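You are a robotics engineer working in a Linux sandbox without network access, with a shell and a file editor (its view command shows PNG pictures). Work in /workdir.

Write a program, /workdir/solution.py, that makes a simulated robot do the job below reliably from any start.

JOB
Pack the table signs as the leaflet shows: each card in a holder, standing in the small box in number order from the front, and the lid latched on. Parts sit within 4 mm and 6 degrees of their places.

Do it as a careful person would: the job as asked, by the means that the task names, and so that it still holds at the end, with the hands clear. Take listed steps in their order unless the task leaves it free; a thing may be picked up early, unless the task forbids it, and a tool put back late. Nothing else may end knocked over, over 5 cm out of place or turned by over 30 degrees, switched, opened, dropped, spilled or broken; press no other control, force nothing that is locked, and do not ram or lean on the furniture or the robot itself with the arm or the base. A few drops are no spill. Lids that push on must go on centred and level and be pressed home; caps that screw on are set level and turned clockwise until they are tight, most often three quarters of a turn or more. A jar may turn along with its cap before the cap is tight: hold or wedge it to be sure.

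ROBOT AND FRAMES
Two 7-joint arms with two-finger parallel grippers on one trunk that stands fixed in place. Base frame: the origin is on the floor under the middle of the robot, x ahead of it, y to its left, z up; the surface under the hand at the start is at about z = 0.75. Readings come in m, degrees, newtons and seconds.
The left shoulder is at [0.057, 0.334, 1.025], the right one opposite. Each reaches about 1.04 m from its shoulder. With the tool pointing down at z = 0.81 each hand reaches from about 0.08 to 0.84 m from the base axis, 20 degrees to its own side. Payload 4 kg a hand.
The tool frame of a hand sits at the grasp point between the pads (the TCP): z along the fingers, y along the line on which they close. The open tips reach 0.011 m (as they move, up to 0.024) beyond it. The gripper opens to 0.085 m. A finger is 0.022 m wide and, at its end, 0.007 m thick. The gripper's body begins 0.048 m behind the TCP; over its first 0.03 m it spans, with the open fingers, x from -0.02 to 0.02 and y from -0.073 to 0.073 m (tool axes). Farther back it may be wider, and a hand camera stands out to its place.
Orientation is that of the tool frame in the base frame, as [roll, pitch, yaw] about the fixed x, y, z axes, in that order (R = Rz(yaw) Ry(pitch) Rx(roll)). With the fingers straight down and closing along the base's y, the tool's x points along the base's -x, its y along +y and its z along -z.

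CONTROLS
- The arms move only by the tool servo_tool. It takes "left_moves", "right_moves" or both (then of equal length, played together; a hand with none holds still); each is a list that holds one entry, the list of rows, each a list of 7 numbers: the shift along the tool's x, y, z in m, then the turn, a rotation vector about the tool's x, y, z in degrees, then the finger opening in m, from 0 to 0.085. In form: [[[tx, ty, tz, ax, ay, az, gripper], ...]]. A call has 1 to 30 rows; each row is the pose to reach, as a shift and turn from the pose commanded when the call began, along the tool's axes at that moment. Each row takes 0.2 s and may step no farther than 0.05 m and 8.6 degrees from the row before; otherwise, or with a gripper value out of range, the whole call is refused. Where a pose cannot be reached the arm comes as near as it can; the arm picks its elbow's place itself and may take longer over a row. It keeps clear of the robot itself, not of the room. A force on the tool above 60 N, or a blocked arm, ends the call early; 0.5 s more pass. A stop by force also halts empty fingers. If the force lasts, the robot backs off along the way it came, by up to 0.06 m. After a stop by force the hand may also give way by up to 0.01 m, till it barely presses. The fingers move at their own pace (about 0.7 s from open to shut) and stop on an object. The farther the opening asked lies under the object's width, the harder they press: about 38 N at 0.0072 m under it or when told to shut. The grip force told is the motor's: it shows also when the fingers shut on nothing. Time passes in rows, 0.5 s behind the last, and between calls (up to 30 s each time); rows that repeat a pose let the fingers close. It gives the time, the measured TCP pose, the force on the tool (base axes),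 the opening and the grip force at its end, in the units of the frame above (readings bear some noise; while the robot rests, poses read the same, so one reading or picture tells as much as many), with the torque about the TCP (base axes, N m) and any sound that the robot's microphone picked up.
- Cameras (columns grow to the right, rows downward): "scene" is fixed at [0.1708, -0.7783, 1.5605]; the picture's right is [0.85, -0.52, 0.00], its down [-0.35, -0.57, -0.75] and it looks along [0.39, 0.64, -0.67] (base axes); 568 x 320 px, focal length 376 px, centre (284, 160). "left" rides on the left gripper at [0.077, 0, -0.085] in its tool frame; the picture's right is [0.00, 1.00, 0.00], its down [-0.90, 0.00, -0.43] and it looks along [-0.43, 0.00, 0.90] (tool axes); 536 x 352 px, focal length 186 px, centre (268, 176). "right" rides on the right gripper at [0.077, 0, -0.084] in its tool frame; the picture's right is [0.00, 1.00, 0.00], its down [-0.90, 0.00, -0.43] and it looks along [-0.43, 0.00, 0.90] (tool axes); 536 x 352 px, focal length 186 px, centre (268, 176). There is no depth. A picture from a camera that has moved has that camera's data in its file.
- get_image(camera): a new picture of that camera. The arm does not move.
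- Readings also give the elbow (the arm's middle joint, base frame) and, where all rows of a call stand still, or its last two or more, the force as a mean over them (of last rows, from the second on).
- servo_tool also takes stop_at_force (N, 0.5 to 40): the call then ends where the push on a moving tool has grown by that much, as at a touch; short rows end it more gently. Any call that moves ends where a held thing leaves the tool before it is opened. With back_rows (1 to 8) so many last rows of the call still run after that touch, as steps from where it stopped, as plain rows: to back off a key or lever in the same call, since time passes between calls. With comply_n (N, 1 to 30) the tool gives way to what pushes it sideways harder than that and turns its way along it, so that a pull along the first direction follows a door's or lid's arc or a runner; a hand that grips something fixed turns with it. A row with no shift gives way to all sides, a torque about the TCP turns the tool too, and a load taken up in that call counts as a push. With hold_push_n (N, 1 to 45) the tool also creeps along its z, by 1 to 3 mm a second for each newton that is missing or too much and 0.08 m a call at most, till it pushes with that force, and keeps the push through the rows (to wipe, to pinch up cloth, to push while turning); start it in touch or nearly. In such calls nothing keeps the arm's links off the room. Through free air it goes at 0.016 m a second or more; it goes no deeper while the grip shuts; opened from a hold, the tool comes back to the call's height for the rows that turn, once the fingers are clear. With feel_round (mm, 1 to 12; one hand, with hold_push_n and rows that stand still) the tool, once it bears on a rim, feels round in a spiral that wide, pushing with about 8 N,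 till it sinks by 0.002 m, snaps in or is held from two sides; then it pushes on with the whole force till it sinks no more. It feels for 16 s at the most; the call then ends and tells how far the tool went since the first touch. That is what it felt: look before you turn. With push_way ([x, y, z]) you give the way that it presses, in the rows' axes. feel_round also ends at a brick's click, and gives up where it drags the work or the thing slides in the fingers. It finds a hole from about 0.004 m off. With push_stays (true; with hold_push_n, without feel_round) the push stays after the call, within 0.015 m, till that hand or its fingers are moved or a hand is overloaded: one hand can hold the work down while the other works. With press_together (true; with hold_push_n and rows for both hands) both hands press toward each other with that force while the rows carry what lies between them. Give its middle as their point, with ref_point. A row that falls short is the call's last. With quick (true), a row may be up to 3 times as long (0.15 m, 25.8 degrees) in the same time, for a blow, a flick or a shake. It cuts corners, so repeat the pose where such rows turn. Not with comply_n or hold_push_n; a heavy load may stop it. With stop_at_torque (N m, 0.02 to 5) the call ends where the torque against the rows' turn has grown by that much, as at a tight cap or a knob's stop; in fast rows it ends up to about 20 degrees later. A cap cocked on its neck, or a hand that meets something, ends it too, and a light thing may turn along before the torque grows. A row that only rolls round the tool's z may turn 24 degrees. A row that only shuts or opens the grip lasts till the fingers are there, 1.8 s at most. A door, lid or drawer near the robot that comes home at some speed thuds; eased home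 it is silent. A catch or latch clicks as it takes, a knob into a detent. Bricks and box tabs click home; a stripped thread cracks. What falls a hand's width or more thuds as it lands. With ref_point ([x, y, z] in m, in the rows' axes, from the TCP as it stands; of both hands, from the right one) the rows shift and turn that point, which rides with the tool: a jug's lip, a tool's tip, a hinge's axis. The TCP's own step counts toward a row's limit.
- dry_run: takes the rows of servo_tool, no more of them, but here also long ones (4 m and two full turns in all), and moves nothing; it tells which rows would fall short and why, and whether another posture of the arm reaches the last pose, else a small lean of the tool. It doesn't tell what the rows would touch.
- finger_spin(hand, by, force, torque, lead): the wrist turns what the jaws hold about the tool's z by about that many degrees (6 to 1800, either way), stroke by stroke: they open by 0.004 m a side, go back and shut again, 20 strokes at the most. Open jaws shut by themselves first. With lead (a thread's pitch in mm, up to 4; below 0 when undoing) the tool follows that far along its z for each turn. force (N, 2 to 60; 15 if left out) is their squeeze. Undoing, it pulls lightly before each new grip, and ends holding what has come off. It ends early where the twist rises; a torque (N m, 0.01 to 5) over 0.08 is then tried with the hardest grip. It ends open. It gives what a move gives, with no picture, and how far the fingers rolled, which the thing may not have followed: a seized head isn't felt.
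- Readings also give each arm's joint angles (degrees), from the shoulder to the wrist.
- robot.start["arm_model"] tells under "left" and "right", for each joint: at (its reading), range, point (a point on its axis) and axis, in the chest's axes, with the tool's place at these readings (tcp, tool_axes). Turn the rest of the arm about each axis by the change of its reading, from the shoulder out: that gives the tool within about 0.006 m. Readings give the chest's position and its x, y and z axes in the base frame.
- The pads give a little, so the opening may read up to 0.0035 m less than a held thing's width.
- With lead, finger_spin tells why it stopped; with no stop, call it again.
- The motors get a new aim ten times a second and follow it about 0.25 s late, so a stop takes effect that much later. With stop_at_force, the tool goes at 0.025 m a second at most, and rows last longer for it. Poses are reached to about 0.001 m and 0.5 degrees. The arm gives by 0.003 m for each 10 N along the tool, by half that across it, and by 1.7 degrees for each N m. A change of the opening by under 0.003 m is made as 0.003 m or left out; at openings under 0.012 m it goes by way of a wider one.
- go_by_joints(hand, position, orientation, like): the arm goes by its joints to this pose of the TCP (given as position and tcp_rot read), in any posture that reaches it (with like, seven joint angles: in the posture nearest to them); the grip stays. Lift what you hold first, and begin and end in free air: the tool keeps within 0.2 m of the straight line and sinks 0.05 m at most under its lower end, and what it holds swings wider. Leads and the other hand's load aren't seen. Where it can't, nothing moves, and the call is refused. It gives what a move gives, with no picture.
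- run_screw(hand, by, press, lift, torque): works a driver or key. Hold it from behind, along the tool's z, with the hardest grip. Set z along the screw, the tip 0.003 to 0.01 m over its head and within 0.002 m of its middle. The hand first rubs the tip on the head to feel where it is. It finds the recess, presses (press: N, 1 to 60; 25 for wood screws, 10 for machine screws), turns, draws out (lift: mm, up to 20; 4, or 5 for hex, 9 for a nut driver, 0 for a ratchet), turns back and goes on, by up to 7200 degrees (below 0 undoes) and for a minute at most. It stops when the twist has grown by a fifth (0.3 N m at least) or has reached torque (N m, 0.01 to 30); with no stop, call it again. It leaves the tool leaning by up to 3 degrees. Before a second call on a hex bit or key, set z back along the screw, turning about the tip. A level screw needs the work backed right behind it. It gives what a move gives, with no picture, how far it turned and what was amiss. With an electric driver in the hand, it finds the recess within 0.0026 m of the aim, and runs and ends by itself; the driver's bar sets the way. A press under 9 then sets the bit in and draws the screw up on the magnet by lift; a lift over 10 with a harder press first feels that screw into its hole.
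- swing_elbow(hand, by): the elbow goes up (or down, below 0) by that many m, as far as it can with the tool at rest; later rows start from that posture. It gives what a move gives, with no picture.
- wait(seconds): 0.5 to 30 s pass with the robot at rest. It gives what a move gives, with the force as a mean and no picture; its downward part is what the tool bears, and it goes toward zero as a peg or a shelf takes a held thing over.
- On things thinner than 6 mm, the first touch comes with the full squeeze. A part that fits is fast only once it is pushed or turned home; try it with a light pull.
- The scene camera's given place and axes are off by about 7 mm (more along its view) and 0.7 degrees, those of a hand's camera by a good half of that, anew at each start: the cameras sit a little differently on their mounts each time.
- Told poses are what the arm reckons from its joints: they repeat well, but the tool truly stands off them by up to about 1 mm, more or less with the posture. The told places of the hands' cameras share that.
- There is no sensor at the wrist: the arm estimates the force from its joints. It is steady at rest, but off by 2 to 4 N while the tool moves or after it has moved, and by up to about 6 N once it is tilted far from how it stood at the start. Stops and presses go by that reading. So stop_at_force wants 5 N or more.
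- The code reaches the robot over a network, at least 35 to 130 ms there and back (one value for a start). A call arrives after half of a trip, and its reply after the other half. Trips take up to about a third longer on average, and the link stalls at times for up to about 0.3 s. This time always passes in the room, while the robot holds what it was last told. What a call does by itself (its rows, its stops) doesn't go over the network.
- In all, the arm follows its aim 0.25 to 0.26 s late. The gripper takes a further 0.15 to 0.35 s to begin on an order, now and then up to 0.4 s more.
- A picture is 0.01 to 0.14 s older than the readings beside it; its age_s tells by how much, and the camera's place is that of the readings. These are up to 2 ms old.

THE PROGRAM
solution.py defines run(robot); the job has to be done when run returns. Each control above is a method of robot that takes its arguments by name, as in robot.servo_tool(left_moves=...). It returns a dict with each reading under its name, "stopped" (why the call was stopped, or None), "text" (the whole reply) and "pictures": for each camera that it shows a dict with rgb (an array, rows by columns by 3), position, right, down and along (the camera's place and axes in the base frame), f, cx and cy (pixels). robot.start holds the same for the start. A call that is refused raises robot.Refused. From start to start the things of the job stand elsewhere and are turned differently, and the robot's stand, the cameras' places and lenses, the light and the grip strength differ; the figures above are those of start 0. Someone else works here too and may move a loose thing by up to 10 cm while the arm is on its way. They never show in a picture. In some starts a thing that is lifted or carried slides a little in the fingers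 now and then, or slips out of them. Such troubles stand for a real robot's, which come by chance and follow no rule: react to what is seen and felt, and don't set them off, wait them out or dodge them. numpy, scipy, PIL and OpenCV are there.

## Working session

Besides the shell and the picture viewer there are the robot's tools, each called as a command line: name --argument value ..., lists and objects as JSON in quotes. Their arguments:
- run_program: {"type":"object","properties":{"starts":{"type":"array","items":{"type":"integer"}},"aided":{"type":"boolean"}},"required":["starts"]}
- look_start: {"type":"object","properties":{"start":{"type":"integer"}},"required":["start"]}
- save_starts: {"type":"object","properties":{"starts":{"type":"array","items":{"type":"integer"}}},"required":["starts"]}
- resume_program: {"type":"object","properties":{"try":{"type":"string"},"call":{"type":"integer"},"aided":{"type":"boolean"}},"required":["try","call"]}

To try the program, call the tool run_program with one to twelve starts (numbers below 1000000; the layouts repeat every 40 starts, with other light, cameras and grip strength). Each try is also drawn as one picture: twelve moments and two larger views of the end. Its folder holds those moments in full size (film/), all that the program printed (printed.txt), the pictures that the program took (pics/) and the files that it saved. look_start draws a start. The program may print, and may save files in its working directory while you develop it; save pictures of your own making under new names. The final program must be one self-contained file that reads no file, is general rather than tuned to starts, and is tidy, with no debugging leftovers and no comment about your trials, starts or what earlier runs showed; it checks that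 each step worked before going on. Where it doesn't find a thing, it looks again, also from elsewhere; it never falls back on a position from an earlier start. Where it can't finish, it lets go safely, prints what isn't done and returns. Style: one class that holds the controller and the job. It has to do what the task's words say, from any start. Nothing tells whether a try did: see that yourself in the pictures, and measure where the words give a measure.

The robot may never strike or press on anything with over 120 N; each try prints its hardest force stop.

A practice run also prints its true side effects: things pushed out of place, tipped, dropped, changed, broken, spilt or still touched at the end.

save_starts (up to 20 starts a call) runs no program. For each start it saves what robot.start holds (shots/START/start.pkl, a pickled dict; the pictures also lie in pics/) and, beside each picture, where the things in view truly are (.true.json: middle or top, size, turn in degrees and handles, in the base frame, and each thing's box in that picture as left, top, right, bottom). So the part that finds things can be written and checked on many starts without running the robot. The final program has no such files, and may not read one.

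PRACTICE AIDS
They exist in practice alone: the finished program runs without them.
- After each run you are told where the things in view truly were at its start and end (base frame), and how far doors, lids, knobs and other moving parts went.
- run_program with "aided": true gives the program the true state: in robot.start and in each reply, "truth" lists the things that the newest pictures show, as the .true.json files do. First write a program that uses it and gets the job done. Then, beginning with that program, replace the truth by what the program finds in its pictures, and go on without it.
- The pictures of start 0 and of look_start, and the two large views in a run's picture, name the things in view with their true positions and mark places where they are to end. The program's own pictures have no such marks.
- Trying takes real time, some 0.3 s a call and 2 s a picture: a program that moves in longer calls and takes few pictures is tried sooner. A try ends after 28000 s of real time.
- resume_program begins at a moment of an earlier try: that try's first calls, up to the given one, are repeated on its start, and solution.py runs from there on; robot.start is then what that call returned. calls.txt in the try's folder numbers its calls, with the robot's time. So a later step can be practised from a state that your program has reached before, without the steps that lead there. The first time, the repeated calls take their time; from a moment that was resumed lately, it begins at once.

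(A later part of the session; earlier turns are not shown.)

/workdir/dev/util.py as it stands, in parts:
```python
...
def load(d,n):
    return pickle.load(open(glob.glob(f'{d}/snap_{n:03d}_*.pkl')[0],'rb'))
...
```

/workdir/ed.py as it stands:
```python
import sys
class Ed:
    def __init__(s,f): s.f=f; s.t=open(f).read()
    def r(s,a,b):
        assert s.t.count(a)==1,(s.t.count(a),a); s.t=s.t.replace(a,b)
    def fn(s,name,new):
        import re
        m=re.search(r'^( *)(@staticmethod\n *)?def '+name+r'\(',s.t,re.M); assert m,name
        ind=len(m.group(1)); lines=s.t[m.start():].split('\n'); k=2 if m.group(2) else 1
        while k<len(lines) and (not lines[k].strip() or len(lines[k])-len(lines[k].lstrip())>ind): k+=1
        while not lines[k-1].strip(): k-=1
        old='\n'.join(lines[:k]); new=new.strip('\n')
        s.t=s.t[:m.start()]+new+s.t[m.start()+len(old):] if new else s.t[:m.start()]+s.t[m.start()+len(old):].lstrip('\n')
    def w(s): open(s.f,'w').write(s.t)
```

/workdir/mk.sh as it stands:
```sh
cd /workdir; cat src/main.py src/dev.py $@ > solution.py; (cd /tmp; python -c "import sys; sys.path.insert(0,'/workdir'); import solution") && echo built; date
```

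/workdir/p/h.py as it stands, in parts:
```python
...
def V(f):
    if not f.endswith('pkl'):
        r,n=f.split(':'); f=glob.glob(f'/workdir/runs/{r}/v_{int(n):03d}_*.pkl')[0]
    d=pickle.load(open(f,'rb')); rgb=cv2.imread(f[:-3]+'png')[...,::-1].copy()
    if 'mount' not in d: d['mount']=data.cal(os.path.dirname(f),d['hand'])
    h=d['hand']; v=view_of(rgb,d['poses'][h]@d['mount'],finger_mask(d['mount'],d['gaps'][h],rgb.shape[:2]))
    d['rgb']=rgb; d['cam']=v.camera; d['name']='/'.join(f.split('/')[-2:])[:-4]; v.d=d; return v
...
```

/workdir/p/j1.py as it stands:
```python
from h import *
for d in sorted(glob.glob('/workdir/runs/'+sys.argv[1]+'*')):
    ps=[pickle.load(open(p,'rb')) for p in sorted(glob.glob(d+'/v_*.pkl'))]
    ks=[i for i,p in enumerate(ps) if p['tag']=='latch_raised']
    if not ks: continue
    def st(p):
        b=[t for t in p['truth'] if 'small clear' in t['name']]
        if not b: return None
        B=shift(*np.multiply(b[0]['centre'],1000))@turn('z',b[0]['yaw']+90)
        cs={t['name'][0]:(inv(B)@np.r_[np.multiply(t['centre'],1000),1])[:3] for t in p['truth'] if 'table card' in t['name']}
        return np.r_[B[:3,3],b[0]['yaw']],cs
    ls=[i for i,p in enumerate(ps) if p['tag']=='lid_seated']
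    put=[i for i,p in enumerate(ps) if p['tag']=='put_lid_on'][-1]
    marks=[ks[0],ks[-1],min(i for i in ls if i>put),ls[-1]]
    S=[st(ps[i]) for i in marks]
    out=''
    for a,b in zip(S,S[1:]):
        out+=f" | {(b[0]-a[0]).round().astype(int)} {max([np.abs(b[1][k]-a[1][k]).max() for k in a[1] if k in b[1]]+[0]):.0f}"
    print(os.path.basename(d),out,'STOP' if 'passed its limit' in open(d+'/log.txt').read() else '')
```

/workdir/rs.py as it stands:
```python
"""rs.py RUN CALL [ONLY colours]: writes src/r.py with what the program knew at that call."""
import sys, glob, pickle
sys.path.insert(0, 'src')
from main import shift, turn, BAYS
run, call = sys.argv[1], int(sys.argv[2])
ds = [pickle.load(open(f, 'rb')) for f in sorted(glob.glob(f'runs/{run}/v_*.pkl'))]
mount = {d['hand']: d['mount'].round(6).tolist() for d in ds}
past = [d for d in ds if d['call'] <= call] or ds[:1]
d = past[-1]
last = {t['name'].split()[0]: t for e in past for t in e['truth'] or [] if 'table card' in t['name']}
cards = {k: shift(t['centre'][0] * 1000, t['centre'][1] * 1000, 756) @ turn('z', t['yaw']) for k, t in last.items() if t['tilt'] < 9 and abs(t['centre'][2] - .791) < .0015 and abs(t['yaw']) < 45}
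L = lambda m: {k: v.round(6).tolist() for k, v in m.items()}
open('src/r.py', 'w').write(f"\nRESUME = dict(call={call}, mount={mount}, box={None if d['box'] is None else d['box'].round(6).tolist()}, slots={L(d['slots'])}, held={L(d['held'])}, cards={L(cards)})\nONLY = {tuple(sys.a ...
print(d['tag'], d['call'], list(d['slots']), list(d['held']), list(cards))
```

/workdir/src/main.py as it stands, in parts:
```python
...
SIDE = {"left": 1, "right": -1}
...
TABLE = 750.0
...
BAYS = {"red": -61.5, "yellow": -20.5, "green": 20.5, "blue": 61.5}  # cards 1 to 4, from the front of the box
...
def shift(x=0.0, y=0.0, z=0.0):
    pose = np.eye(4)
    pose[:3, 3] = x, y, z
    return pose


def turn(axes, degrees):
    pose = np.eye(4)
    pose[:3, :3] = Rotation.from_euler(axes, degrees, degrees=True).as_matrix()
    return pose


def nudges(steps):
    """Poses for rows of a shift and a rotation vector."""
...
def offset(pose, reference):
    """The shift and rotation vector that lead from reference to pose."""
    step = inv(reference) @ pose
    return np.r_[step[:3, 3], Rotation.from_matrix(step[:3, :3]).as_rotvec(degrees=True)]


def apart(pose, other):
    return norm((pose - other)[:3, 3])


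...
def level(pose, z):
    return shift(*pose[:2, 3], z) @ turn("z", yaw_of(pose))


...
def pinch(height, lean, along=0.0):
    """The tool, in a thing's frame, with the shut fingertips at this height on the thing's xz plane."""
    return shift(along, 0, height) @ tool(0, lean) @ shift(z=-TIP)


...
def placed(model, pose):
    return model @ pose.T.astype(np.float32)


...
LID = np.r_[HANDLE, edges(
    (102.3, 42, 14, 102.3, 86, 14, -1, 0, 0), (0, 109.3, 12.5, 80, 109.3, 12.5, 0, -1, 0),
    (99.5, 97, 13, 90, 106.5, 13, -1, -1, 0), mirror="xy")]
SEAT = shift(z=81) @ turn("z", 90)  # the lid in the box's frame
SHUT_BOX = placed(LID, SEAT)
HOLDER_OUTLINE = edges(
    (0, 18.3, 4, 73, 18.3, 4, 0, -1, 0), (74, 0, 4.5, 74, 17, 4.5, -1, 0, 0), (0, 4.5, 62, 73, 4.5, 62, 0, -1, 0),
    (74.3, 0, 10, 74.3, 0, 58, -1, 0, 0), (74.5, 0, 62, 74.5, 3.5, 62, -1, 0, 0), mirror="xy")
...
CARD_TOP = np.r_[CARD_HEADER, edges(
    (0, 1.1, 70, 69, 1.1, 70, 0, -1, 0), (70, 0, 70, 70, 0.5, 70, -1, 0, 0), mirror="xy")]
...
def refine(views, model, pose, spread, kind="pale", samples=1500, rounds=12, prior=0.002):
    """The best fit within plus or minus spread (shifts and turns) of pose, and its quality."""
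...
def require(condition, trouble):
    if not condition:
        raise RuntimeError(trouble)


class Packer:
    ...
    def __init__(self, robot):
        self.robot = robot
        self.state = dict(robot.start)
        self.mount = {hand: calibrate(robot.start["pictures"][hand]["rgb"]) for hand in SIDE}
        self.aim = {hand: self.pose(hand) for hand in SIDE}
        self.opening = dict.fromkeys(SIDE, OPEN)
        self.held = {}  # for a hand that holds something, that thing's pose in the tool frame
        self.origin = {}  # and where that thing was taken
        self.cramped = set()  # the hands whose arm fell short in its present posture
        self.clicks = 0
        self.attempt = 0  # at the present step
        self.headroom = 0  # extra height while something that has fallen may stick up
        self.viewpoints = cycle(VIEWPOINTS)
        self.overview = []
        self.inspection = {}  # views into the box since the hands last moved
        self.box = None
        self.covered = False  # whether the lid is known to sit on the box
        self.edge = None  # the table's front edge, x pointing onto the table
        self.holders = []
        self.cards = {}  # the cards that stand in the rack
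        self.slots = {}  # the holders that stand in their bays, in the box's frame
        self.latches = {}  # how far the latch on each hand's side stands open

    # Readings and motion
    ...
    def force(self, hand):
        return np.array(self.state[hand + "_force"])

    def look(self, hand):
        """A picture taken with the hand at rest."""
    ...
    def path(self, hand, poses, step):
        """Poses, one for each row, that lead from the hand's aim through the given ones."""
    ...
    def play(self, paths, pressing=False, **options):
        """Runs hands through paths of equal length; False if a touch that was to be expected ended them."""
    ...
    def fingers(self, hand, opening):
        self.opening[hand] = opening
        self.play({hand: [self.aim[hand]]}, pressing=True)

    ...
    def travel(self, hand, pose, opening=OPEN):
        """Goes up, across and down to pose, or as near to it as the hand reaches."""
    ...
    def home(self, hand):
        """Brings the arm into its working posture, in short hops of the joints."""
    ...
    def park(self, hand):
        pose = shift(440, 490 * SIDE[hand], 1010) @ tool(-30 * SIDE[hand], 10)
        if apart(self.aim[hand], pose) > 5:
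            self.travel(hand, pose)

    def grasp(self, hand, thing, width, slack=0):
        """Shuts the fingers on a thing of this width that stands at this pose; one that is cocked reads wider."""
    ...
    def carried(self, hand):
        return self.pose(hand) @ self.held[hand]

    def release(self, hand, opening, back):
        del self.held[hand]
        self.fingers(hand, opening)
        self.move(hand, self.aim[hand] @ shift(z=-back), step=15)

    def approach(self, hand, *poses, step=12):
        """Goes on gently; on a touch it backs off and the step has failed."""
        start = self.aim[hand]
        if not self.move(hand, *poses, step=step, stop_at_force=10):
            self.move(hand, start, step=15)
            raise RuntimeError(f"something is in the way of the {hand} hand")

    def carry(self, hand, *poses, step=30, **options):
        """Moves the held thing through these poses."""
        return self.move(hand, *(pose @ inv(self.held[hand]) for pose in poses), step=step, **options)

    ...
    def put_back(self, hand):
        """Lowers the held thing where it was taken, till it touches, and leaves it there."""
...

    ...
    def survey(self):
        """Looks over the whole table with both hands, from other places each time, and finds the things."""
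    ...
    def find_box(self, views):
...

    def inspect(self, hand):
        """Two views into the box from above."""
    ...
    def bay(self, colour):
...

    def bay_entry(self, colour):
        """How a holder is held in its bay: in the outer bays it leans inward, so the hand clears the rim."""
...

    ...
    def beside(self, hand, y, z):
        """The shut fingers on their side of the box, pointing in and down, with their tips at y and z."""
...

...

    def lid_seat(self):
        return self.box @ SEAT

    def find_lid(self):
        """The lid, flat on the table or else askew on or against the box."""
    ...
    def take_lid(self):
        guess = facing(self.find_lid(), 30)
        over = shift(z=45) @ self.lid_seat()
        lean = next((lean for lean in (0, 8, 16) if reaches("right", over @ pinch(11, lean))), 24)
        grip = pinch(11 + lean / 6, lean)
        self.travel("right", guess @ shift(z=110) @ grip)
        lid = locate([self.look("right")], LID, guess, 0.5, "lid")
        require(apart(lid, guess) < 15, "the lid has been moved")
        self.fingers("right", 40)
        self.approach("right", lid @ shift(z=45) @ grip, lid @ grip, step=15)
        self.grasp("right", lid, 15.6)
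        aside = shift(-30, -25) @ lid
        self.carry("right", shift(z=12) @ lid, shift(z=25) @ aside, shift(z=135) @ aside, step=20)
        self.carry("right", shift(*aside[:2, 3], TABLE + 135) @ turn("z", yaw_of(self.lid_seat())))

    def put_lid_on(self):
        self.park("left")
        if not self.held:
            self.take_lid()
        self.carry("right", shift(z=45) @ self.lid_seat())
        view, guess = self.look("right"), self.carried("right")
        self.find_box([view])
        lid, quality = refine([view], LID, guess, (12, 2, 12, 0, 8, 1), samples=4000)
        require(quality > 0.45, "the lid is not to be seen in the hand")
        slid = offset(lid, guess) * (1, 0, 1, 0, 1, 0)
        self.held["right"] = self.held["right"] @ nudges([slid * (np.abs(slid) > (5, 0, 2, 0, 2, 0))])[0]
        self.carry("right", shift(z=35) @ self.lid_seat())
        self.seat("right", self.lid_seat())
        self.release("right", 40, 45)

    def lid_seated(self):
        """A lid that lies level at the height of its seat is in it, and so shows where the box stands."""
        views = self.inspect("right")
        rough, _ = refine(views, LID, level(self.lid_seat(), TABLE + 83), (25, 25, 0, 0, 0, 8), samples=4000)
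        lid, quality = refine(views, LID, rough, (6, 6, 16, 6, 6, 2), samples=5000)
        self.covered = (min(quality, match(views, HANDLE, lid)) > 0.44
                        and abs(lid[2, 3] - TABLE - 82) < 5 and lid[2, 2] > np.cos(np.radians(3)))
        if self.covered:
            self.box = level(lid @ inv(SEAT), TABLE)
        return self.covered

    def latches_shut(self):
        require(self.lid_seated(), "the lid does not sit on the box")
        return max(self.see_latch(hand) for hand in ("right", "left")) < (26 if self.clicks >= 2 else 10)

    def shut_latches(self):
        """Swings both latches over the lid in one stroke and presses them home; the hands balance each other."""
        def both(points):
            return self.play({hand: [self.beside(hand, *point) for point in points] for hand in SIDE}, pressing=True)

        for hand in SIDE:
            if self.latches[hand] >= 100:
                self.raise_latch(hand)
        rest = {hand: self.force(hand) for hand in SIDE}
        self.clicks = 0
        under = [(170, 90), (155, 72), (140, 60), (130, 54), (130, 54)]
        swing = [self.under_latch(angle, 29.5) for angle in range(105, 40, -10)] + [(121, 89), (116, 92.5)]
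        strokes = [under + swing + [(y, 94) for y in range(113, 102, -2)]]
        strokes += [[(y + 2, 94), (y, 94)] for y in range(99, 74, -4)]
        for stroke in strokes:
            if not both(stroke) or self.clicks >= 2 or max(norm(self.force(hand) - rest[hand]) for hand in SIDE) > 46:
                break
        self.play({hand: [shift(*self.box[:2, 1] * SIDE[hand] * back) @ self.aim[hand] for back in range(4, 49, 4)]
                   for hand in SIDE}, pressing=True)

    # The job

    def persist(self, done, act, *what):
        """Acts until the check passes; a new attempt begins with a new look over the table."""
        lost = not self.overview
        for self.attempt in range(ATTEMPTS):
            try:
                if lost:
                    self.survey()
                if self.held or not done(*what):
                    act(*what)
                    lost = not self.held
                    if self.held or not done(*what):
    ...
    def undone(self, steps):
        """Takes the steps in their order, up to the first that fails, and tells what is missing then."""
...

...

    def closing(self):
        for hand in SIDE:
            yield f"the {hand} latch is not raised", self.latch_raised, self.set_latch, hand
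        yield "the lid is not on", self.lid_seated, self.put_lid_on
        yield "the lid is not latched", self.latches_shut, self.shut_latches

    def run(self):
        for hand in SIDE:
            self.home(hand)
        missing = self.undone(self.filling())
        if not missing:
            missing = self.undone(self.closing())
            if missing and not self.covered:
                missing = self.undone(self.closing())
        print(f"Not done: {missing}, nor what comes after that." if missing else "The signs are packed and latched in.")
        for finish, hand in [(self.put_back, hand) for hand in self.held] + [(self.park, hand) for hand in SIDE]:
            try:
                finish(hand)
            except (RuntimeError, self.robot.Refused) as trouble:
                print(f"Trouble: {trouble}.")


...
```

```bash
cd /workdir/p; cat > u1.py <<'EOF'
from h import *
rows=[]
for d in sorted(sum((glob.glob(f'/workdir/runs/{r}*') for r in sys.argv[1:]),[])):
    fs=sorted(glob.glob(d+'/v_*.pkl')); put=[i for i,f in enumerate(fs) if 'put_lid_on' in f]
    if not put: continue
    after=[i for i in range(put[-1],len(fs)) if 'lid_seated' in fs[i]]
    for k in (0,len(after)-2):
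        if len(after)<2 or after[k]+2>=len(fs): continue
        views=[V(fs[i]) for i in after[k:k+2]]; D=pickle.load(open(fs[after[k]+2],'rb')); box=D['box']
        s=''
        for c in BAYS:
            seat=box@shift(BAYS[c],0,8)@turn('z',90)
            card,q=refine(views,CARD_TOP,seat,(3,22,3,0,0,2),c)
            t=[t for t in views[1].d['truth']+views[0].d['truth'] if c+' table' in t['name']]
            s+=f" | {c[0]} {q:.2f} {offset(card,seat)[1]:5.1f} t{t[0]['tilt'] if t else '?'}"
        print(os.path.basename(d),s)
EOF
python u1.py 090 074 | head -50
```

```text
074_start125  | r 0.28   0.8 t0 | y 0.23   1.1 t0 | g 0.11   0.4 t0 | b 0.33   2.2 t0
074_start125  | r 0.25  -1.3 t0 | y 0.20  -0.4 t0 | g 0.12  -0.9 t0 | b 0.34   0.3 t0
074_start128  | r 0.12  -0.4 t0 | y 0.15  -0.4 t0 | g 0.03   2.0 t0 | b 0.26   1.3 t0
074_start128  | r 0.31   0.9 t0 | y 0.25   1.0 t0 | g 0.07   1.4 t0 | b 0.31   0.9 t0
074_start132  | r 0.19  -0.4 t0 | y 0.17  -0.2 t0 | g 0.04   2.0 t0 | b 0.32  -0.7 t0
074_start132  | r 0.14  -0.5 t0 | y 0.15   0.6 t0 | g 0.03   1.0 t0 | b 0.32   1.2 t0
074_start133  | r 0.34   0.3 t0 | y 0.29  -0.2 t0 | g 0.15   0.6 t0 | b 0.41   0.3 t0
074_start133  | r 0.32   0.2 t0 | y 0.26  -0.1 t0 | g 0.14   0.7 t0 | b 0.40   0.5 t0
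074_start134  | r 0.23  -0.5 t0 | y 0.21  -0.8 t0 | g 0.07  -0.6 t0 | b 0.36  -0.1 t0
074_start134  | r 0.18  -1.4 t0 | y 0.20  -0.5 t0 | g 0.02  20.6 t0 | b 0.35  -0.1 t0
074_start135  | r 0.24   1.3 t0 | y 0.19   0.9 t0 | g 0.07   1.3 t0 | b 0.29   1.6 t0
074_start135  | r 0.23   0.7 t0 | y 0.20   1.3 t0 | g 0.06   1.6 t0 | b 0.33   2.8 t0
074_start136  | r 0.19  -1.5 t0 | y 0.24  -1.4 t0 | g 0.09  -0.3 t0 | b 0.37  -0.8 t0
074_start136  | r 0.17  -1.8 t0 | y 0.19  -1.7 t0 | g 0.04   0.4 t0 | b 0.36  -1.1 t0
074_start137  | r 0.13   0.0 t0 | y 0.10   0.4 t0 | g 0.05   2.7 t0 | b 0.33   0.4 t0
074_start137  | r 0.11   0.0 t0 | y 0.10   0.6 t0 | g 0.03   0.6 t0 | b 0.34   0.9 t0
074_start138  | r 0.15   0.7 t0 | y 0.16   1.2 t0 | g 0.06   1.3 t0 | b 0.34   1.3 t0
074_start138  | r 0.18  -0.1 t0 | y 0.18   0.3 t0 | g 0.04   1.3 t0 | b 0.34   0.8 t0
074_start139  | r 0.27  -1.7 t0 | y 0.19  -0.1 t0 | g 0.10  -0.7 t0 | b 0.33  -0.2 t0
074_start139  | r 0.23  -3.0 t0 | y 0.20  -2.4 t0 | g 0.05  -2.2 t0 | b 0.31  -1.1 t0
074_start140  | r 0.29   0.6 t0 | y 0.24   1.4 t0 | g 0.07   1.2 t0 | b 0.35   1.2 t0
074_start140  | r 0.27  -2.6 t0 | y 0.14  -1.1 t0 | g 0.08  -0.6 t0 | b 0.35   0.3 t0
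074_start141  | r 0.28   0.2 t0 | y 0.26   0.0 t0 | g 0.15   0.7 t0 | b 0.41  -0.0 t0
074_start141  | r 0.25  -1.2 t0 | y 0.20  -0.8 t0 | g 0.12   1.3 t0 | b 0.41   1.1 t0
090_start143  | r 0.08  -2.2 t0 | y 0.12  -1.9 t0 | g 0.01   0.9 t0 | b 0.25  -0.2 t0
090_start143  | r 0.07  -1.5 t0 | y 0.10  -1.7 t0 | g 0.01   1.8 t0 | b 0.26  -0.2 t0
090_start144  | r 0.23  -0.1 t0 | y 0.18   0.6 t0 | g 0.09   0.9 t0 | b 0.36   0.4 t0
090_start144  | r 0.22  -0.5 t0 | y 0.16   0.6 t0 | g 0.07   1.5 t0 | b 0.36   0.4 t0
090_start145  | r 0.29  -0.1 t0 | y 0.22  -0.9 t0 | g 0.11  -0.0 t0 | b 0.36   0.6 t0
090_start145  | r 0.25   0.2 t0 | y 0.23  -0.5 t0 | g 0.08   0.7 t0 | b 0.35   0.9 t0
090_start146  | r 0.22  -0.5 t0 | y 0.27   0.0 t0 | g 0.09  -0.1 t0 | b 0.37  -0.4 t0
090_start146  | r 0.24  -0.6 t0 | y 0.21   0.1 t0 | g 0.09   0.3 t0 | b 0.38  -0.1 t0
090_start147  | r 0.19  -0.6 t0 | y 0.15 -15.4 t16 | g 0.15 -14.5 t16 | b 0.23 -17.2 t18
090_start147  | r 0.18  -0.7 t0 | y 0.13 -16.2 t15 | g 0.14 -14.5 t16 | b 0.23 -17.0 t18
090_start148  | r 0.15  14.1 t17 | y 0.08  -1.4 t0 | g 0.01  -1.7 t0 | b 0.33  -0.8 t0
090_start148  | r 0.15  14.2 t17 | y 0.08  -1.5 t0 | g 0.01  -2.6 t0 | b 0.33  -0.5 t0
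090_start149  | r 0.17  -1.4 t0 | y 0.17  -1.2 t0 | g 0.02  -1.5 t0 | b 0.30  -0.7 t0
090_start149  | r 0.18  -1.5 t0 | y 0.16  -1.1 t0 | g 0.01  -0.4 t0 | b 0.34  -0.3 t0
090_start150  | r 0.21  -0.7 t0 | y 0.13  -0.6 t0 | g 0.10   1.1 t0 | b 0.35   0.3 t0
090_start150  | r 0.19  -2.0 t0 | y 0.22  -0.5 t0 | g 0.08   0.2 t0 | b 0.35   0.6 t0
090_start151  | r 0.22  -0.3 t0 | y 0.19  -0.5 t0 | g 0.04   0.7 t0 | b 0.35  -0.0 t0
090_start151  | r 0.16  -0.7 t0 | y 0.12  -0.2 t0 | g 0.03   0.7 t0 | b 0.33   0.2 t0
```

```bash
cd /workdir; cat src/x14.py src/x18.py; sed -n 700,747p src/main.py; python p/j1.py 090 2>/dev/null | head -12 || (cd p; python j1.py 090)
```

```text
import re
class X(Dev):
    dx = 0
    def beside(self, hand, y, z):
        return shift(*self.box[:2, 0] * self.dx) @ super().beside(hand, y, z)
    def tell(self):
        self.look("left")
        T = self.state["truth"]
        now = {t["name"][:9]: np.r_[np.multiply(t["centre"], 1000), t.get("yaw") or 0] for t in T if "lid w" in t["name"] or "table card" in t["name"] or "small clear" in t["name"]}
        old, self.was = getattr(self, "was", now), now
        box = now["small cle"] - old["small cle"]
        rel = max(np.abs(now[k] - old[k] - box)[:3].max() for k in now if k in old)
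        ang = [next((round(t["now"]) for t in T if h + " latch" in t["name"]), -1) for h in SIDE]
        self.truebox = facing(shift(*now["small cle"][:2], TABLE) @ turn("z", now["small cle"][3] + 90), 0)
        return f"{ang[0]}/{ang[1]}" + (f"<{box[0]:.0f},{box[1]:.0f},{box[2]:.0f};{rel:.0f}>" if np.abs(box[:3]).max() > 1.2 or rel > 1.2 or box[2] else "")
    def note(self, reply):
        if reply.get("stopped"): print("  STOP", reply["stopped"][:130]) if "limit" in reply["stopped"] else 0
        return super().note(reply)
    def both(self, points):
        return self.play({hand: [self.beside(hand, *point) for point in points] for hand in SIDE}, pressing=True)
    def tips(self):
        return " ".join(str(np.r_[(inv(self.box) @ np.r_[self.force(h), 0])[1:3], (inv(self.box) @ self.pose(h) @ (11, 0, TIP, 1))[1:3]]) for h in SIDE)
    def reopen(self):
        self.dx = 0
        self.both([(135, 92), (135, 95), (140, 108), (130, 114), (116, 112), (113, 106), (113, 103), (114, 100), (116, 98), (119, 96), (122, 93), (125, 90), (127, 86), (128, 82), (130, 90), (150, 100), (165, 85), (155, 72), (140, 60), (130, 54)])
        s = self.tell(); self.box = self.truebox
        return s
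    def push(self, z, tell=False):
        rest = {hand: self.force(hand) for hand in SIDE}
        self.clicks = 0
        for y in range(114 + (z > 96) * 4, 80, -2):
            ok = self.both([(y + 1, z), (y, z)])
            if tell: print("   ", y, self.clicks, self.tips(), self.tell())
            if not ok or self.clicks >= 2: break
            if max(norm(self.force(hand) - rest[hand]) for hand in SIDE) > 46: break
        self.play({hand: [shift(*self.box[:2, 1] * SIDE[hand] * back) @ self.aim[hand] for back in range(4, 41, 4)] for hand in SIDE}, pressing=True)
        return y
    def run(self):
        self.covered = True
        for h in SIDE: self.aim[h] = self.beside(h, 130, 54)
        self.tell()
        out = []
        for rep in range(16):
            swing = [self.under_latch(a, 29.5) for a in range(105, 40, -10)] + [(121, 89), (116, 92.5)]
            self.both(swing + [(y, 94) for y in (112, 109, 109, 114, 122, 135)])
            s = self.tell(); self.box = self.truebox
            out.append(f"{s} open {self.reopen()}".replace("<0,0,1;1>", "").replace("<0,0,-1;1>", ""))
        print("; ".join(out))
        return blocks

    def lane(self):
        """The middle of the free strip of table between the box and the rack."""
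        left = min([card[1, 3] - 35 for card in self.cards.values()] + [self.box[1, 3] + 350])
        return shift(self.edge[0, 3] + 160, (self.box[1, 3] + 130 + left) / 2, TABLE)

    def free_spot(self, hand, grip, retake=True):
        """A place in the lane, if there is one, for a holder that is held so; the right hand may have to retake it."""
        by_foot, squarely = abs(grip[2, 1]) > 0.5, abs(grip[1, 2]) > 0.97
        stance = TIPPED if squarely else TOPPLED if by_foot else np.eye(4)
        blocks, lane, spots = self.obstacles(), self.lane(), []
        for x, y, end in product(range(-105, 151, 15), range(-45, 46, 15), (-90, 90)):
            spot = lane @ shift(x, y) @ turn("z", yaw_of(self.box) + end) @ stance
            if strain(hand, spot @ grip) < np.inf and reaches(hand, shift(z=40) @ spot @ grip):
                room = min(clearance(HOLDER_BALLS, blocks, spot), clearance(gripper_balls(16), blocks, spot @ grip))
                far = retake * max(0, norm(stretch("right", level(spot, TABLE) @ tool(90, 20))) - 660)
                twist = abs(attitude(spot @ grip)[5] - attitude(self.aim[hand])[5])
                if room > 0:
                    spots.append((20 * max(0, 20 - room) + 2 * far + 2 * twist + apart(spot, lane), spot))
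        return min(spots, key=first, default=(0, None))[1]

    def plan_rescue(self, thing, grips, width):
        """Ways (hand, grip, tool) to take a thing that lies askew, best first; the tool rolls where room is short."""
        blocks, balls, plans = self.obstacles(), gripper_balls(width + 14), []
        for hand, (cost, grip), roll in product(SIDE, grips, range(-30, 31, 10)):
            around = thing @ grip @ shift(z=14) @ turn("x", roll) @ shift(z=-14)
            way = [around @ shift(z=-back) for back in range(0, 61, 10)] + [shift(z=110) @ around]
            cost += strain(hand, around) + abs(roll)
            if cost < np.inf and reaches(hand, *way):
                room = min(clearance(balls, blocks, *way), clearance(gripper_balls(width), blocks, around))
                if room > -8:
                    plans.append((cost + 6 * max(0, 6 - room), hand, grip, around))
        return [plan[1:] for plan in sorted(plans, key=first)]

    def rescue(self, thing, plan, width, model=None, aside=0):
        hand, grip, around = plan
        self.park(OTHER[hand])
        self.travel(hand, around @ shift(z=-70))
        if model is not None:
            _, quality = refine([self.look(hand)], model, thing, (4, 4, 3, 2, 2, 2))
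            require(quality > 0.25, "what has fallen is not where it was seen")
        self.fingers(hand, width + 14)
        self.approach(hand, around @ shift(z=-45), around)
        self.grasp(hand, around @ inv(grip), width, slack=abs(offset(around, thing @ grip)[3]) / 6)
        self.move(hand, *(shift(0, aside, z) @ self.aim[hand] for z in (20, 110)), step=15)

    # Holders
090_start143  | [ 0  0  0 -1] 1 | [ 0 -1  0  1] 3 | [ 0 -3  0  0] 1 
090_start144  | [0 1 0 0] 1 | [0 0 0 0] 0 | [ 1 -1  0  0] 5 
090_start145  | [0 0 0 0] 1 | [0 0 0 0] 0 | [ 2 -2  0 -1] 2 
090_start146  | [0 1 0 0] 1 | [0 0 0 0] 0 | [ 1 -1  0  0] 2 
090_start147  | [0 0 0 0] 1 | [ 0 -2  0 -1] 9 | [2 1 0 0] 1 
090_start148  | [0 0 0 0] 1 | [4 0 0 0] 6 | [1 1 0 0] 1 
090_start149  | [0 0 0 0] 0 | [0 0 0 0] 0 | [ 1 -2  0  0] 1 
090_start150  | [0 0 0 0] 1 | [0 0 0 0] 0 | [1 0 0 0] 4 
090_start151  | [0 0 0 0] 1 | [0 0 0 0] 0 | [ 0 -2  0  0] 3 
```

```bash
cd /workdir/p; cat j1.py; python fin.py 090; cat fin.py
```

```text
from h import *
for d in sorted(glob.glob('/workdir/runs/'+sys.argv[1]+'*')):
    ps=[pickle.load(open(p,'rb')) for p in sorted(glob.glob(d+'/v_*.pkl'))]
    ks=[i for i,p in enumerate(ps) if p['tag']=='latch_raised']
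    if not ks: continue
    def st(p):
        b=[t for t in p['truth'] if 'small clear' in t['name']]
        if not b: return None
        B=shift(*np.multiply(b[0]['centre'],1000))@turn('z',b[0]['yaw']+90)
        cs={t['name'][0]:(inv(B)@np.r_[np.multiply(t['centre'],1000),1])[:3] for t in p['truth'] if 'table card' in t['name']}
        return np.r_[B[:3,3],b[0]['yaw']],cs
    ls=[i for i,p in enumerate(ps) if p['tag']=='lid_seated']
    put=[i for i,p in enumerate(ps) if p['tag']=='put_lid_on'][-1]
    marks=[ks[0],ks[-1],min(i for i in ls if i>put),ls[-1]]
    S=[st(ps[i]) for i in marks]
    out=''
    for a,b in zip(S,S[1:]):
        out+=f" | {(b[0]-a[0]).round().astype(int)} {max([np.abs(b[1][k]-a[1][k]).max() for k in a[1] if k in b[1]]+[0]):.0f}"
    print(os.path.basename(d),out,'STOP' if 'passed its limit' in open(d+'/log.txt').read() else '')
090_start143 r[ 1 -2  0]t0y0 y[ 1 -2  0]t0y0 g[ 1 -2  0]t0y0 b[1 0 0]t0y0 H 1.4
090_start144 r[-1  0  0]t0y0 y[-1 -2  0]t0y0 g[-2 -2  0]t0y0 b[-1  0  0]t0y0 H 1.9
090_start145 r[-1  0  0]t0y-1 y[ 1 -1  0]t0y0 g[-1  2  0]t0y0 b[0 0 0]t0y-1 H 1.4
090_start146 r[-1  1  0]t0y0 y[-1  2  0]t0y0 g[ 0 -1  0]t0y0 b[0 0 0]t0y0 H 1.7
090_start147 r[0 2 0]t0y-1 y[8 2 4]t15y-2 g[4 0 4]t16y0 b[6 2 4]t18y3 H 6.1
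090_start148 r[-6  1  4]t17y2 y[ 1 -1  0]t0y0 g[1 0 0]t0y0 b[ 0 -1  0]t0y0 H 5.2
090_start149 r[0 0 0]t0y0 y[0 0 0]t0y0 g[ 0 -2  0]t0y-1 b[ 0 -1  0]t0y0 H 1.1
090_start150 r[ 0 -2  0]t0y0 y[0 1 0]t0y0 g[-1 -1  0]t0y0 b[-2 -2  0]t0y0 H 1.2
090_start151 r[0 0 0]t0y0 y[ 0 -2  0]t0y0 g[-1 -2  0]t0y0 b[-1 -2  0]t0y179 H 2.1
from h import *
for d in sorted(glob.glob(f'/workdir/runs/{sys.argv[1]}*')):
    ps=[pickle.load(open(p,'rb')) for p in sorted(glob.glob(d+'/v_*.pkl'))[-3:]]
    T=[p['truth'] for p in ps if p['tag']=='lid_seated']
    if not T: continue
    T=T[-1]
    b=[t for t in T if 'small clear' in t['name']][0]
    B=shift(*np.multiply(b['centre'],1000))@turn('z',b['yaw']+90)
    rel=lambda t:(inv(B)@np.r_[np.multiply(t['centre'],1000),1])[:3]
    out=os.path.basename(d)
    for c in BAYS:
        t=[t for t in T if c+' table' in t['name']]
        if t: e=rel(t[0])-(BAYS[c],0,-4); out+=f" {c[0]}{e.round().astype(int)}t{t[0]['tilt']:.0f}y{(t[0]['yaw']-b['yaw']+180)%360-180:.0f}"
    hs=sorted([rel(t) for t in T if 'holder' in t['name']],key=first)
    out+=' H %.1f'%max(norm((h-(x,0,-12))) for h,x in zip(hs,BAYS.values()))
    print(out)
```

```bash
cd /workdir; cat > /tmp/e1.py <<'EOF'
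import sys; sys.path.insert(0,'/workdir')
from ed import Ed
e=Ed('/workdir/src/main.py')
e.r('''        self.latches = {}  # how far the latch on each hand's side stands open
''','''        self.leaning = []  # signs that have tipped in their bays: colour, and how far the top is off
        self.latches = {}  # how far the latch on each hand's side stands open
        self.lid = None  # where the lid lay on the table
''')
e.r('''    def lid_seat(self):
''','''    def both(self, points):
        """Takes the fingertips of both hands through the same points beside the box, so that they balance."""
        return self.play({hand: [self.beside(hand, *point) for point in points] for hand in SIDE}, pressing=True)

    def open_latches(self):
        """Pulls both latches off the lid by their lips."""
        if min(map(self.see_latch, SIDE)) < 36:
            self.both([(160, 115), (135, 114), (116, 112), (113, 106), (113, 103), (114, 100), (116, 98), (119, 96),
                       (122, 93), (125, 90), (127, 86), (130, 90), (150, 100), (185, 115)])
            require(min(map(self.see_latch, SIDE)) >= 36, "a latch has not opened")

    def lid_seat(self):
''')
e.r('''        self.grasp("right", lid, 15.6)
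        aside = shift(-30, -25) @ lid
''','''        self.grasp("right", lid, 15.6)
        if lid[2, 3] < TABLE + 6:
            self.lid = lid
        self.origin["right"] = self.lid
        aside = lid if self.covered else shift(-30, -25) @ lid
        self.covered = False
''')
e.fn('put_lid_on','''    def put_lid_on(self):
        views = [] if self.held else self.inspect("right")
        self.park("left")
        if not self.held:
            self.take_lid()
        self.carry("right", shift(z=45) @ self.lid_seat())
        view, guess, box = self.look("right"), self.carried("right"), self.box
        self.find_box([view])
        if apart(box, self.box) < 3:
            self.find_box(views + [view])
        lid, quality = refine([view], LID, guess, (12, 2, 12, 0, 8, 1), samples=4000)
        require(quality > 0.45, "the lid is not to be seen in the hand")
        slid = offset(lid, guess) * (1, 0, 1, 0, 1, 0)
        self.held["right"] = self.held["right"] @ nudges([slid * (np.abs(slid) > (5, 0, 2, 0, 2, 0))])[0]
        self.carry("right", shift(z=35) @ self.lid_seat())
        self.seat("right", LID_TRIM @ self.lid_seat())
        self.release("right", 40, 45)
''')
e.r('''SHUT_BOX = placed(LID, SEAT)
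''','''SHUT_BOX = placed(LID, SEAT)
LID_TRIM = shift(0.45, 0.45)  # the right hand's camera tells the lid's seat this much short
''')
e.r('''            self.box = level(lid @ inv(SEAT), TABLE)
        return self.covered
''','''            self.box = level(lid @ inv(SEAT), TABLE)
            self.find_leaning(views)
        return self.covered

    def find_leaning(self, views):
        """A jolt can tip a sign onto a rib; the cards' headers show that even through the lid."""
        self.leaning = []
        for colour in BAYS:
            seat = self.bay(colour) @ shift(z=4)
            card, quality = refine(views, CARD_TOP, seat, (3, 22, 3, 0, 0, 2), colour)
            if quality > 0.06 and abs(offset(card, seat)[1]) > 9:
                self.leaning.append((colour, offset(card, seat)[1]))

    def signs_upright(self):
        if self.leaning and not self.lid_seated():
            self.find_box(self.inspect("right"))
            self.find_leaning(self.inspect("right"))
        return not self.leaning

    def right_sign(self):
        """Takes the lid off the box, or else draws a leaning sign upright by the top of its card."""
        if not self.held:
            self.survey()
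            if self.covered:
                self.open_latches()
            if self.find_lid()[2, 3] > TABLE + 6:
                self.park("left")
                self.take_lid()
        if self.held:
            return self.put_back("right")
        colour, off = self.leaning[0]
        self.find_box(self.inspect("right"))
        top = self.bay(colour) @ shift(z=63)
        leaning = top @ shift(y=off) @ inv(self.bay(colour)) @ self.bay_entry(colour) @ pinch(0, 0)
        self.travel("right", shift(z=45) @ leaning, opening=16)
        self.approach("right", leaning, top @ shift(y=0.1 * off) @ pinch(0, 0), step=4)
        self.fingers("right", 0)
        self.fingers("right", 16)
''')
e.r('''        def both(points):
            return self.play({hand: [self.beside(hand, *point) for point in points] for hand in SIDE}, pressing=True)

        for hand in SIDE:
            if self.latches''','''        for hand in SIDE:
            if self.latches''')
e.r('''        """Swings both latches over the lid in one stroke and presses them home; the hands balance each other."""''','''        """Swings both latches over the lid in one stroke and presses them home."""''')
e.r('''            if not both(stroke) or self.clicks >= 2 or max(norm(self.force(hand) - rest[hand]) for hand in SIDE) > 46:
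                break
''','''            stopped = not self.both(stroke)
            if stopped or self.clicks >= 2 or max(norm(self.force(hand) - rest[hand]) for hand in SIDE) > 46:
                break
''')
e.fn('closing','''    def closing(self):
        yield "a sign leans in its bay", self.signs_upright, self.right_sign
        for hand in SIDE:
            yield f"the {hand} latch is not raised", self.latch_raised, self.set_latch, hand
        yield "the lid is not on", self.lid_seated, self.put_lid_on
        if not self.leaning:
            yield "the lid is not latched", self.latches_shut, self.shut_latches

    def close(self):
        """Shuts the box, afresh if a jolt has thrown the lid or tipped a sign; tells what is missing."""
        for _ in range(3):
            missing = self.undone(self.closing())
            if self.covered and not self.leaning:
                break
        return "a sign leans in its bay" if self.leaning else missing
''')
e.r('''        missing = self.undone(self.filling())
        if not missing:
            missing = self.undone(self.closing())
            if missing and not self.covered:
                missing = self.undone(self.closing())
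''','''        missing = self.undone(self.filling()) or self.close()
''')
e.w()
EOF
python /tmp/e1.py; tail -3 runs/090_start147/calls.txt; python - <<'EOF'
import glob,pickle
for r in ('090_start147','090_start148'):
  for f in sorted(glob.glob(f'/workdir/runs/{r}/v_*.pkl'))[-12:]:
    d=pickle.load(open(f,'rb')); print(f[-22:],d['call'],end=' | ')
  print()
EOF
cat > src/x22.py <<'EOF'
class X(Dev):
    def filling(self):
        self.lid = LIDPLACE
        self.lid_seated(); print("leaning", self.leaning)
        return []
    def right_sign(self):
        print("  right_sign", self.covered, self.leaning, "call", self.calls, "picture", self.count)
        super().right_sign()
EOF
python rs.py 090_start147 999; echo "LIDPLACE = shift(562, -475, TABLE) @ turn('z', 72)" > src/x23.py
```

```text
268 450.8 s servo_tool
269 451.7 s servo_tool
270 455.1 s servo_tool
7/v_065_lid_seated.pkl 230 | 7/v_066_lid_seated.pkl 232 | 147/v_067_take_lid.pkl 234 | 7/v_068_put_lid_on.pkl 241 | 7/v_069_lid_seated.pkl 247 | 7/v_070_lid_seated.pkl 249 | 47/v_071_see_latch.pkl 251 | 47/v_072_see_latch.pkl 253 | 7/v_073_lid_seated.pkl 260 | 7/v_074_lid_seated.pkl 262 | 47/v_075_see_latch.pkl 264 | 47/v_076_see_latch.pkl 266 | 
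8/v_065_lid_seated.pkl 231 | 8/v_066_lid_seated.pkl 233 | 148/v_067_take_lid.pkl 235 | 8/v_068_put_lid_on.pkl 242 | 8/v_069_lid_seated.pkl 248 | 8/v_070_lid_seated.pkl 250 | 48/v_071_see_latch.pkl 252 | 48/v_072_see_latch.pkl 254 | 8/v_073_lid_seated.pkl 262 | 8/v_074_lid_seated.pkl 264 | 48/v_075_see_latch.pkl 266 | 48/v_076_see_latch.pkl 268 | 
see_latch 266 ['blue', 'red', 'yellow', 'green'] [] []
```

```bash
cd /workdir; cat > /tmp/e1.py <<'EOF'
import sys; sys.path.insert(0,'/workdir')
from ed import Ed
e=Ed('/workdir/src/main.py')
e.r('''        if lid[2, 3] < TABLE + 6:
            self.lid = lid
        self.origin["right"] = self.lid
''','''        self.origin["right"] = self.lid = lid if self.lid is None else self.lid
''')
e.w()
EOF
python /tmp/e1.py; python rs.py 090_start147 270; sh mk.sh src/r.py src/x22.py src/x23.py
```

```text
see_latch 266 ['blue', 'red', 'yellow', 'green'] [] []
built
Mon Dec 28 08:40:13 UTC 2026
```

resume_program --try "090_start147" --call 270 --aided true

```text
start 147: the program ran to its end; ended at 2219 s after 1021 calls; force stops 0; side effects: none; picture: runs/096_start147/film.png
truly, at the start (base frame, m): small clear box middle [0.583, -0.199, 0.797], turned -89.0 degrees; lid with the black handle middle [0.562, -0.475, 0.769], turned 72.0 degrees; acrylic sign holder middle [0.467, 0.013, 0.781], turned -97.0 degrees; red table card middle [0.717, 0.219, 0.791], turned 6.0 degrees; acrylic sign holder middle [0.543, 0.05, 0.781], turned -100.0 degrees; yellow table card middle [0.723, 0.16, 0.791], turned 6.0 degrees; acrylic sign holder middle [0.629, 0.044, 0.781], turned -89.0 degrees; green table card middle [0.713, 0.249, 0.791], turned 6.0 degrees; acrylic sign holder middle [0.723, 0.028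, 0.781], turned -74.0 degrees; blue table card middle [0.721, 0.186, 0.791], turned 6.0 degrees; left latch of the small box middle [0.581, -0.085, 0.81], turned to 158.0 degrees (shut 0.0, open 158.0); right latch of the small box middle [0.585, -0.312, 0.81], turned to 158.0 degrees (shut 0.0, open 158.0); brown kit box left front ear middle [0.467, 0.491, 0.751], turned to -0.0 degrees (shut 90.0, open 0.0); brown kit box left side middle [0.467, 0.613, 0.751], turned to 0.0 degrees (shut 90.0, open 0.0); brown kit box left back ear middle [0.467, 0.736, 0.751], turned to 0.0 degrees (shut 90.0, open 0.0); brown kit box front wall middle [0.59, 0.49, 0.751], turned to -0.0 degrees (shut 90.0, open 0.0)
truly, at the end (base frame, m): small clear box middle [0.585, -0.2, 0.797], turned -90.0 degrees; lid with the black handle middle [0.585, -0.198, 0.85], turned 90.0 degrees; acrylic sign holder middle [0.569, -0.199, 0.789], turned -92.0 degrees; red table card middle [0.523, -0.198, 0.793], turned -91.0 degrees; acrylic sign holder middle [0.65, -0.199, 0.789], turned -87.0 degrees; yellow table card middle [0.572, -0.198, 0.797], turned -92.0 degrees; acrylic sign holder middle [0.523, -0.199, 0.785], turned -91.0 degrees; green table card middle [0.61, -0.2, 0.797], turned -90.0 degrees; acrylic sign holder middle [0.608, -0.201, 0.789], turned -90.0 degrees; blue table card middle [0.653, -0.198, 0.797], turned -87.0 degrees; brown kit box left side middle [0.467, 0.613, 0.751], turned to 0.0 degrees (shut 90.0, open 0.0); right latch of the small box middle [0.584, -0.307, 0.84], turned to -0.0 degrees (shut 0.0, open 158.0); brown kit box front wall middle [0.59, 0.49, 0.751], turned to -0.0 degrees (shut 90.0, open 0.0); brown kit box wall top middle [0.59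, 0.46, 0.751], turned to -0.0 degrees (shut 90.0, open 0.0); brown kit box inner wall middle [0.59, 0.431, 0.751], turned to -0.0 degrees (shut 90.0, open 0.0); brown kit box middle [0.59, 0.613, 0.751], turned 0.0 degrees
truly, parts that move: left latch of the small box turns from 0 (shut) to 158 (open) degrees: 158 at the start, -0 to 158 on the way, -0 at the end; right latch of the small box turns from 0 (shut) to 158 (open) degrees: 158 at the start, -0 to 158 on the way, -0 at the end; brown kit box left front ear turns from 90 (shut) to 0 (open) degrees: -0 at the start, -0 to -0 on the way, -0 at the end; brown kit box left side turns from 90 (shut) to 0 (open) degrees: 0 at the start, 0 to 0 on the way, 0 at the end; brown kit box left back ear turns from 90 (shut) to 0 (open) degrees: 0 at the start, 0 to 0 on the way, 0 at the end; brown kit box front wall turns from 90 (shut) to 0 (open) degrees: -0 at the start, -0 to -0 on the way, -0 at the end; brown kit box wall top turns from 90 (shut) to 0 (open) degrees: -0 at the start, -0 to -0 on the way, -0 at the end; brown kit box inner wall turns from 90 (shut) to 0 (open) degrees: -0 at the start, -0 to -0 on the way, -0 at the end
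62 picture 280
  (call 962, picture 280)
Trouble: a latch has not opened.
  (call 981, picture 288)
  right_sign True [('yellow', np.float64(-16.158071338265927)), ('green', np.float64(-14.734988731333033)), ('blue', np.float64(-17.252176031027602))] call 996 picture 294
  (call 996, picture 294)
Trouble: a latch has not opened.
  (call 1015, picture 302)
  right_sign True [('yellow', np.float64(-16.055636180825672)), ('green', np.float64(-14.527959199886936)), ('blue', np.float64(-16.874813552336263))] call 1030 picture 308
  (call 1030, picture 308)
Trouble: a latch has not opened.
  (call 1049, picture 316)
  right_sign True [('yellow', np.float64(-16.084019560771026)), ('green', np.float64(-14.770630579914723)), ('blue', np.float64(-17.05152417769159))] call 1064 picture 322
  (call 1064, picture 322)
Trouble: a latch has not opened.
  (call 1083, picture 330)
  right_sign True [('yellow', np.float64(-15.93855506805869)), ('green', np.float64(-14.842851653666003)), ('blue', np.float64(-17.009271236669406))] call 1098 picture 336
  (call 1098, picture 336)
Trouble: a latch has not opened.
  (call 1117, picture 344)
  right_sign True [('yellow', np.float64(-15.579192287253818)), ('green', np.float64(-14.083599353039403)), ('blue', np.float64(-16.838683916635773))] call 1132 picture 350
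  (call 1132, picture 350)
Trouble: a latch has not opened.
  (call 1151, picture 358)
  right_sign True [('yellow', np.float64(-15.802219335654627)), ('green', np.float64(-15.12698295406119)), ('blue', np.float64(-17.319424024746013))] call 1166 picture 364
  (call 1166, picture 364)
Trouble: a latch has not opened.
  (call 1185, picture 372)
  right_sign True [('yellow', np.float64(-15.485159283283451)), ('green', np.float64(-14.827661575391403)), ('blue', np.float64(-16.946446022643272))] call 1200 picture 378
  (call 1200, picture 378)
Trouble: a latch has not opened.
  (call 1219, picture 386)
  right_sign True [('yellow', np.float64(-15.36571868477131)), ('green', np.float64(-14.611303417247768)), ('blue', np.float64(-16.839122155423524))] call 1234 picture 392
  (call 1234, picture 392)
Trouble: a latch has not opened.
  (call 1253, picture 400)
  right_sign True [('yellow', np.float64(-16.170815965322276)), ('green', np.float64(-14.910539948831456)), ('blue', np.float64(-17.3078956916479))] call 1268 picture 406
  (call 1268, picture 406)
Trouble: a latch has not opened.
Not done: a sign leans in its bay, nor what comes after that.
t 2218.7 calls 1291 pictures 414
```

```bash
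cd /workdir; cat > /tmp/e1.py <<'EOF'
import sys; sys.path.insert(0,'/workdir')
from ed import Ed
e=Ed('/workdir/src/main.py')
s=open('/workdir/src/main.py').read()
a=s.index('    def both(self, points):'); b=s.index('    def lid_seat(self):')
e.r(s[a:b],'')
e.r('''            if self.covered:
                self.open_latches()
''','')
e.r('''        """Swings both latches over the lid in one stroke and presses them home."""
''','''        """Swings both latches over the lid in one stroke and presses them home; the hands balance each other."""
        def both(points):
            return self.play({hand: [self.beside(hand, *point) for point in points] for hand in SIDE}, pressing=True)

''')
e.r('''            stopped = not self.both(stroke)
            if stopped or self.clicks >= 2 or max(norm(self.force(hand) - rest[hand]) for hand in SIDE) > 46:
''','''            if not both(stroke) or self.clicks >= 2 or max(norm(self.force(hand) - rest[hand]) for hand in SIDE) > 46:
''')
e.r('''            if self.covered and not self.leaning:
                break
''','''            if self.covered and (not self.leaning or min(self.latches.values()) < 36):
                break
''')
e.r('''"""Shuts the box, afresh if a jolt has thrown the lid or tipped a sign; tells what is missing."""''','''"""Shuts the box, afresh if the lid is jolted off or a sign tips before latching; tells what is missing."""''')
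e.w()
EOF
python /tmp/e1.py; python rs.py 090_start147 249; sh mk.sh src/r.py src/x22.py src/x23.py
```

```text
lid_seated 249 ['blue', 'red', 'yellow', 'green'] [] []
built
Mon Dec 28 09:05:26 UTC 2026
```

resume_program --try "090_start147" --call 249 --aided true

```text
start 147: the program ran to its end; ended at 937 s after 282 calls; force stops 0; side effects: none; picture: runs/097_start147/film.png
truly, at the start (base frame, m): small clear box middle [0.583, -0.199, 0.797], turned -89.0 degrees; lid with the black handle middle [0.562, -0.475, 0.769], turned 72.0 degrees; acrylic sign holder middle [0.467, 0.013, 0.781], turned -97.0 degrees; red table card middle [0.717, 0.219, 0.791], turned 6.0 degrees; acrylic sign holder middle [0.543, 0.05, 0.781], turned -100.0 degrees; yellow table card middle [0.723, 0.16, 0.791], turned 6.0 degrees; acrylic sign holder middle [0.629, 0.044, 0.781], turned -89.0 degrees; green table card middle [0.713, 0.249, 0.791], turned 6.0 degrees; acrylic sign holder middle [0.723, 0.028, 0.781], turned -74.0 degrees; blue table card middle [0.721, 0.186, 0.791], turned 6.0 degrees; left latch of the small box middle [0.581, -0.085, 0.81], turned to 158.0 degrees (shut 0.0, open 158.0); right latch of the small box middle [0.585, -0.312, 0.81], turned to 158.0 degrees (shut 0.0, open 158.0); brown kit box left front ear middle [0.467, 0.491, 0.751], turned to -0.0 degrees (shut 90.0, open 0.0); brown kit box left side middle [0.467, 0.613, 0.751], turned to 0.0 degrees (shut 90.0, open 0.0); brown kit box left back ear middle [0.467, 0.736, 0.751], turned to 0.0 degrees (shut 90.0, open 0.0); brown kit box front wall middle [0.59, 0.49, 0.751], turned to -0.0 degrees (shut 90.0, open 0.0)
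truly, at the end (base frame, m): small clear box middle [0.584, -0.2, 0.797], turned -90.0 degrees; lid with the black handle middle [0.584, -0.202, 0.85], turned 90.0 degrees; acrylic sign holder middle [0.563, -0.2, 0.785], turned -90.0 degrees; red table card middle [0.524, -0.202, 0.793], turned -90.0 degrees; acrylic sign holder middle [0.645, -0.201, 0.785], turned -90.0 degrees; yellow table card middle [0.564, -0.201, 0.793], turned -90.0 degrees; acrylic sign holder middle [0.523, -0.201, 0.785], turned -90.0 degrees; green table card middle [0.605, -0.202, 0.793], turned -90.0 degrees; acrylic sign holder middle [0.605, -0.201, 0.785], turned -90.0 degrees; blue table card middle [0.644, -0.202, 0.793], turned -90.0 degrees; right latch of the small box middle [0.583, -0.307, 0.84], turned to 0.0 degrees (shut 0.0, open 158.0); brown kit box front wall middle [0.59, 0.49, 0.751], turned to -0.0 degrees (shut 90.0, open 0.0); brown kit box wall top middle [0.59, 0.46, 0.751], turned to -0.0 degrees (shut 90.0, open 0.0); marker pack middle [0.515, 0.335, 0.759], turned -3.0 degrees; brown kit box inner wall middle [0.59, 0.431, 0.751], turned to -0.0 degrees (shut 90.0, open 0.0); brown kit box middle [0.59, 0.613, 0.751], turned 0.0 degrees
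truly, parts that move: left latch of the small box turns from 0 (shut) to 158 (open) degrees: 158 at the start, -0 to 158 on the way, 0 at the end; right latch of the small box turns from 0 (shut) to 158 (open) degrees: 158 at the start, -0 to 158 on the way, 0 at the end; brown kit box left front ear turns from 90 (shut) to 0 (open) degrees: -0 at the start, -0 to -0 on the way, -0 at the end; brown kit box left side turns from 90 (shut) to 0 (open) degrees: 0 at the start, 0 to 0 on the way, 0 at the end; brown kit box left back ear turns from 90 (shut) to 0 (open) degrees: 0 at the start, 0 to 0 on the way, 0 at the end; brown kit box front wall turns from 90 (shut) to 0 (open) degrees: -0 at the start, -0 to -0 on the way, -0 at the end; brown kit box wall top turns from 90 (shut) to 0 (open) degrees: -0 at the start, -0 to -0 on the way, -0 at the end; brown kit box inner wall turns from 90 (shut) to 0 (open) degrees: -0 at the start, -0 to -0 on the way, -0 at the end
leaning [('yellow', np.float64(-15.958480274057479)), ('green', np.float64(-14.545891345912992)), ('blue', np.float64(-17.308597946894793))]
  (call 264, picture 2)
  right_sign True [('yellow', np.float64(-16.386374831697367)), ('green', np.float64(-14.854119617048354)), ('blue', np.float64(-17.302167184877703))] call 277 picture 8
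  (call 277, picture 8)
  (call 307, picture 17)
  right_sign False [('yellow', np.float64(-15.420039278009085)), ('green', np.float64(-14.414366574746168)), ('blue', np.float64(-17.412986440171494))] call 320 picture 23
  (call 320, picture 23)
  (call 342, picture 31)
  right_sign False [('green', np.float64(-14.42517789026499)), ('blue', np.float64(-17.432517988369682))] call 355 picture 37
  (call 355, picture 37)
  (call 377, picture 45)
  right_sign False [('green', np.float64(-14.33915693320398)), ('blue', np.float64(-17.631492203180187))] call 390 picture 51
  (call 390, picture 51)
  (call 412, picture 59)
  right_sign False [('green', np.float64(-14.226293199202814)), ('blue', np.float64(-17.418923339467824))] call 425 picture 65
  (call 425, picture 65)
Trouble: the right hand lost what it held.
  (call 473, picture 82)
  MISS see_latch left [ 1.6  2.7 -0.4 -0.2  0.1  0.4] [583.2   9.2 872.   -0.  -50.  -90.2] [-11.  55. -36.  88. -34.  39. 107.] call 513
The signs are packed and latched in.
t 936.7 calls 531 pictures 100
```

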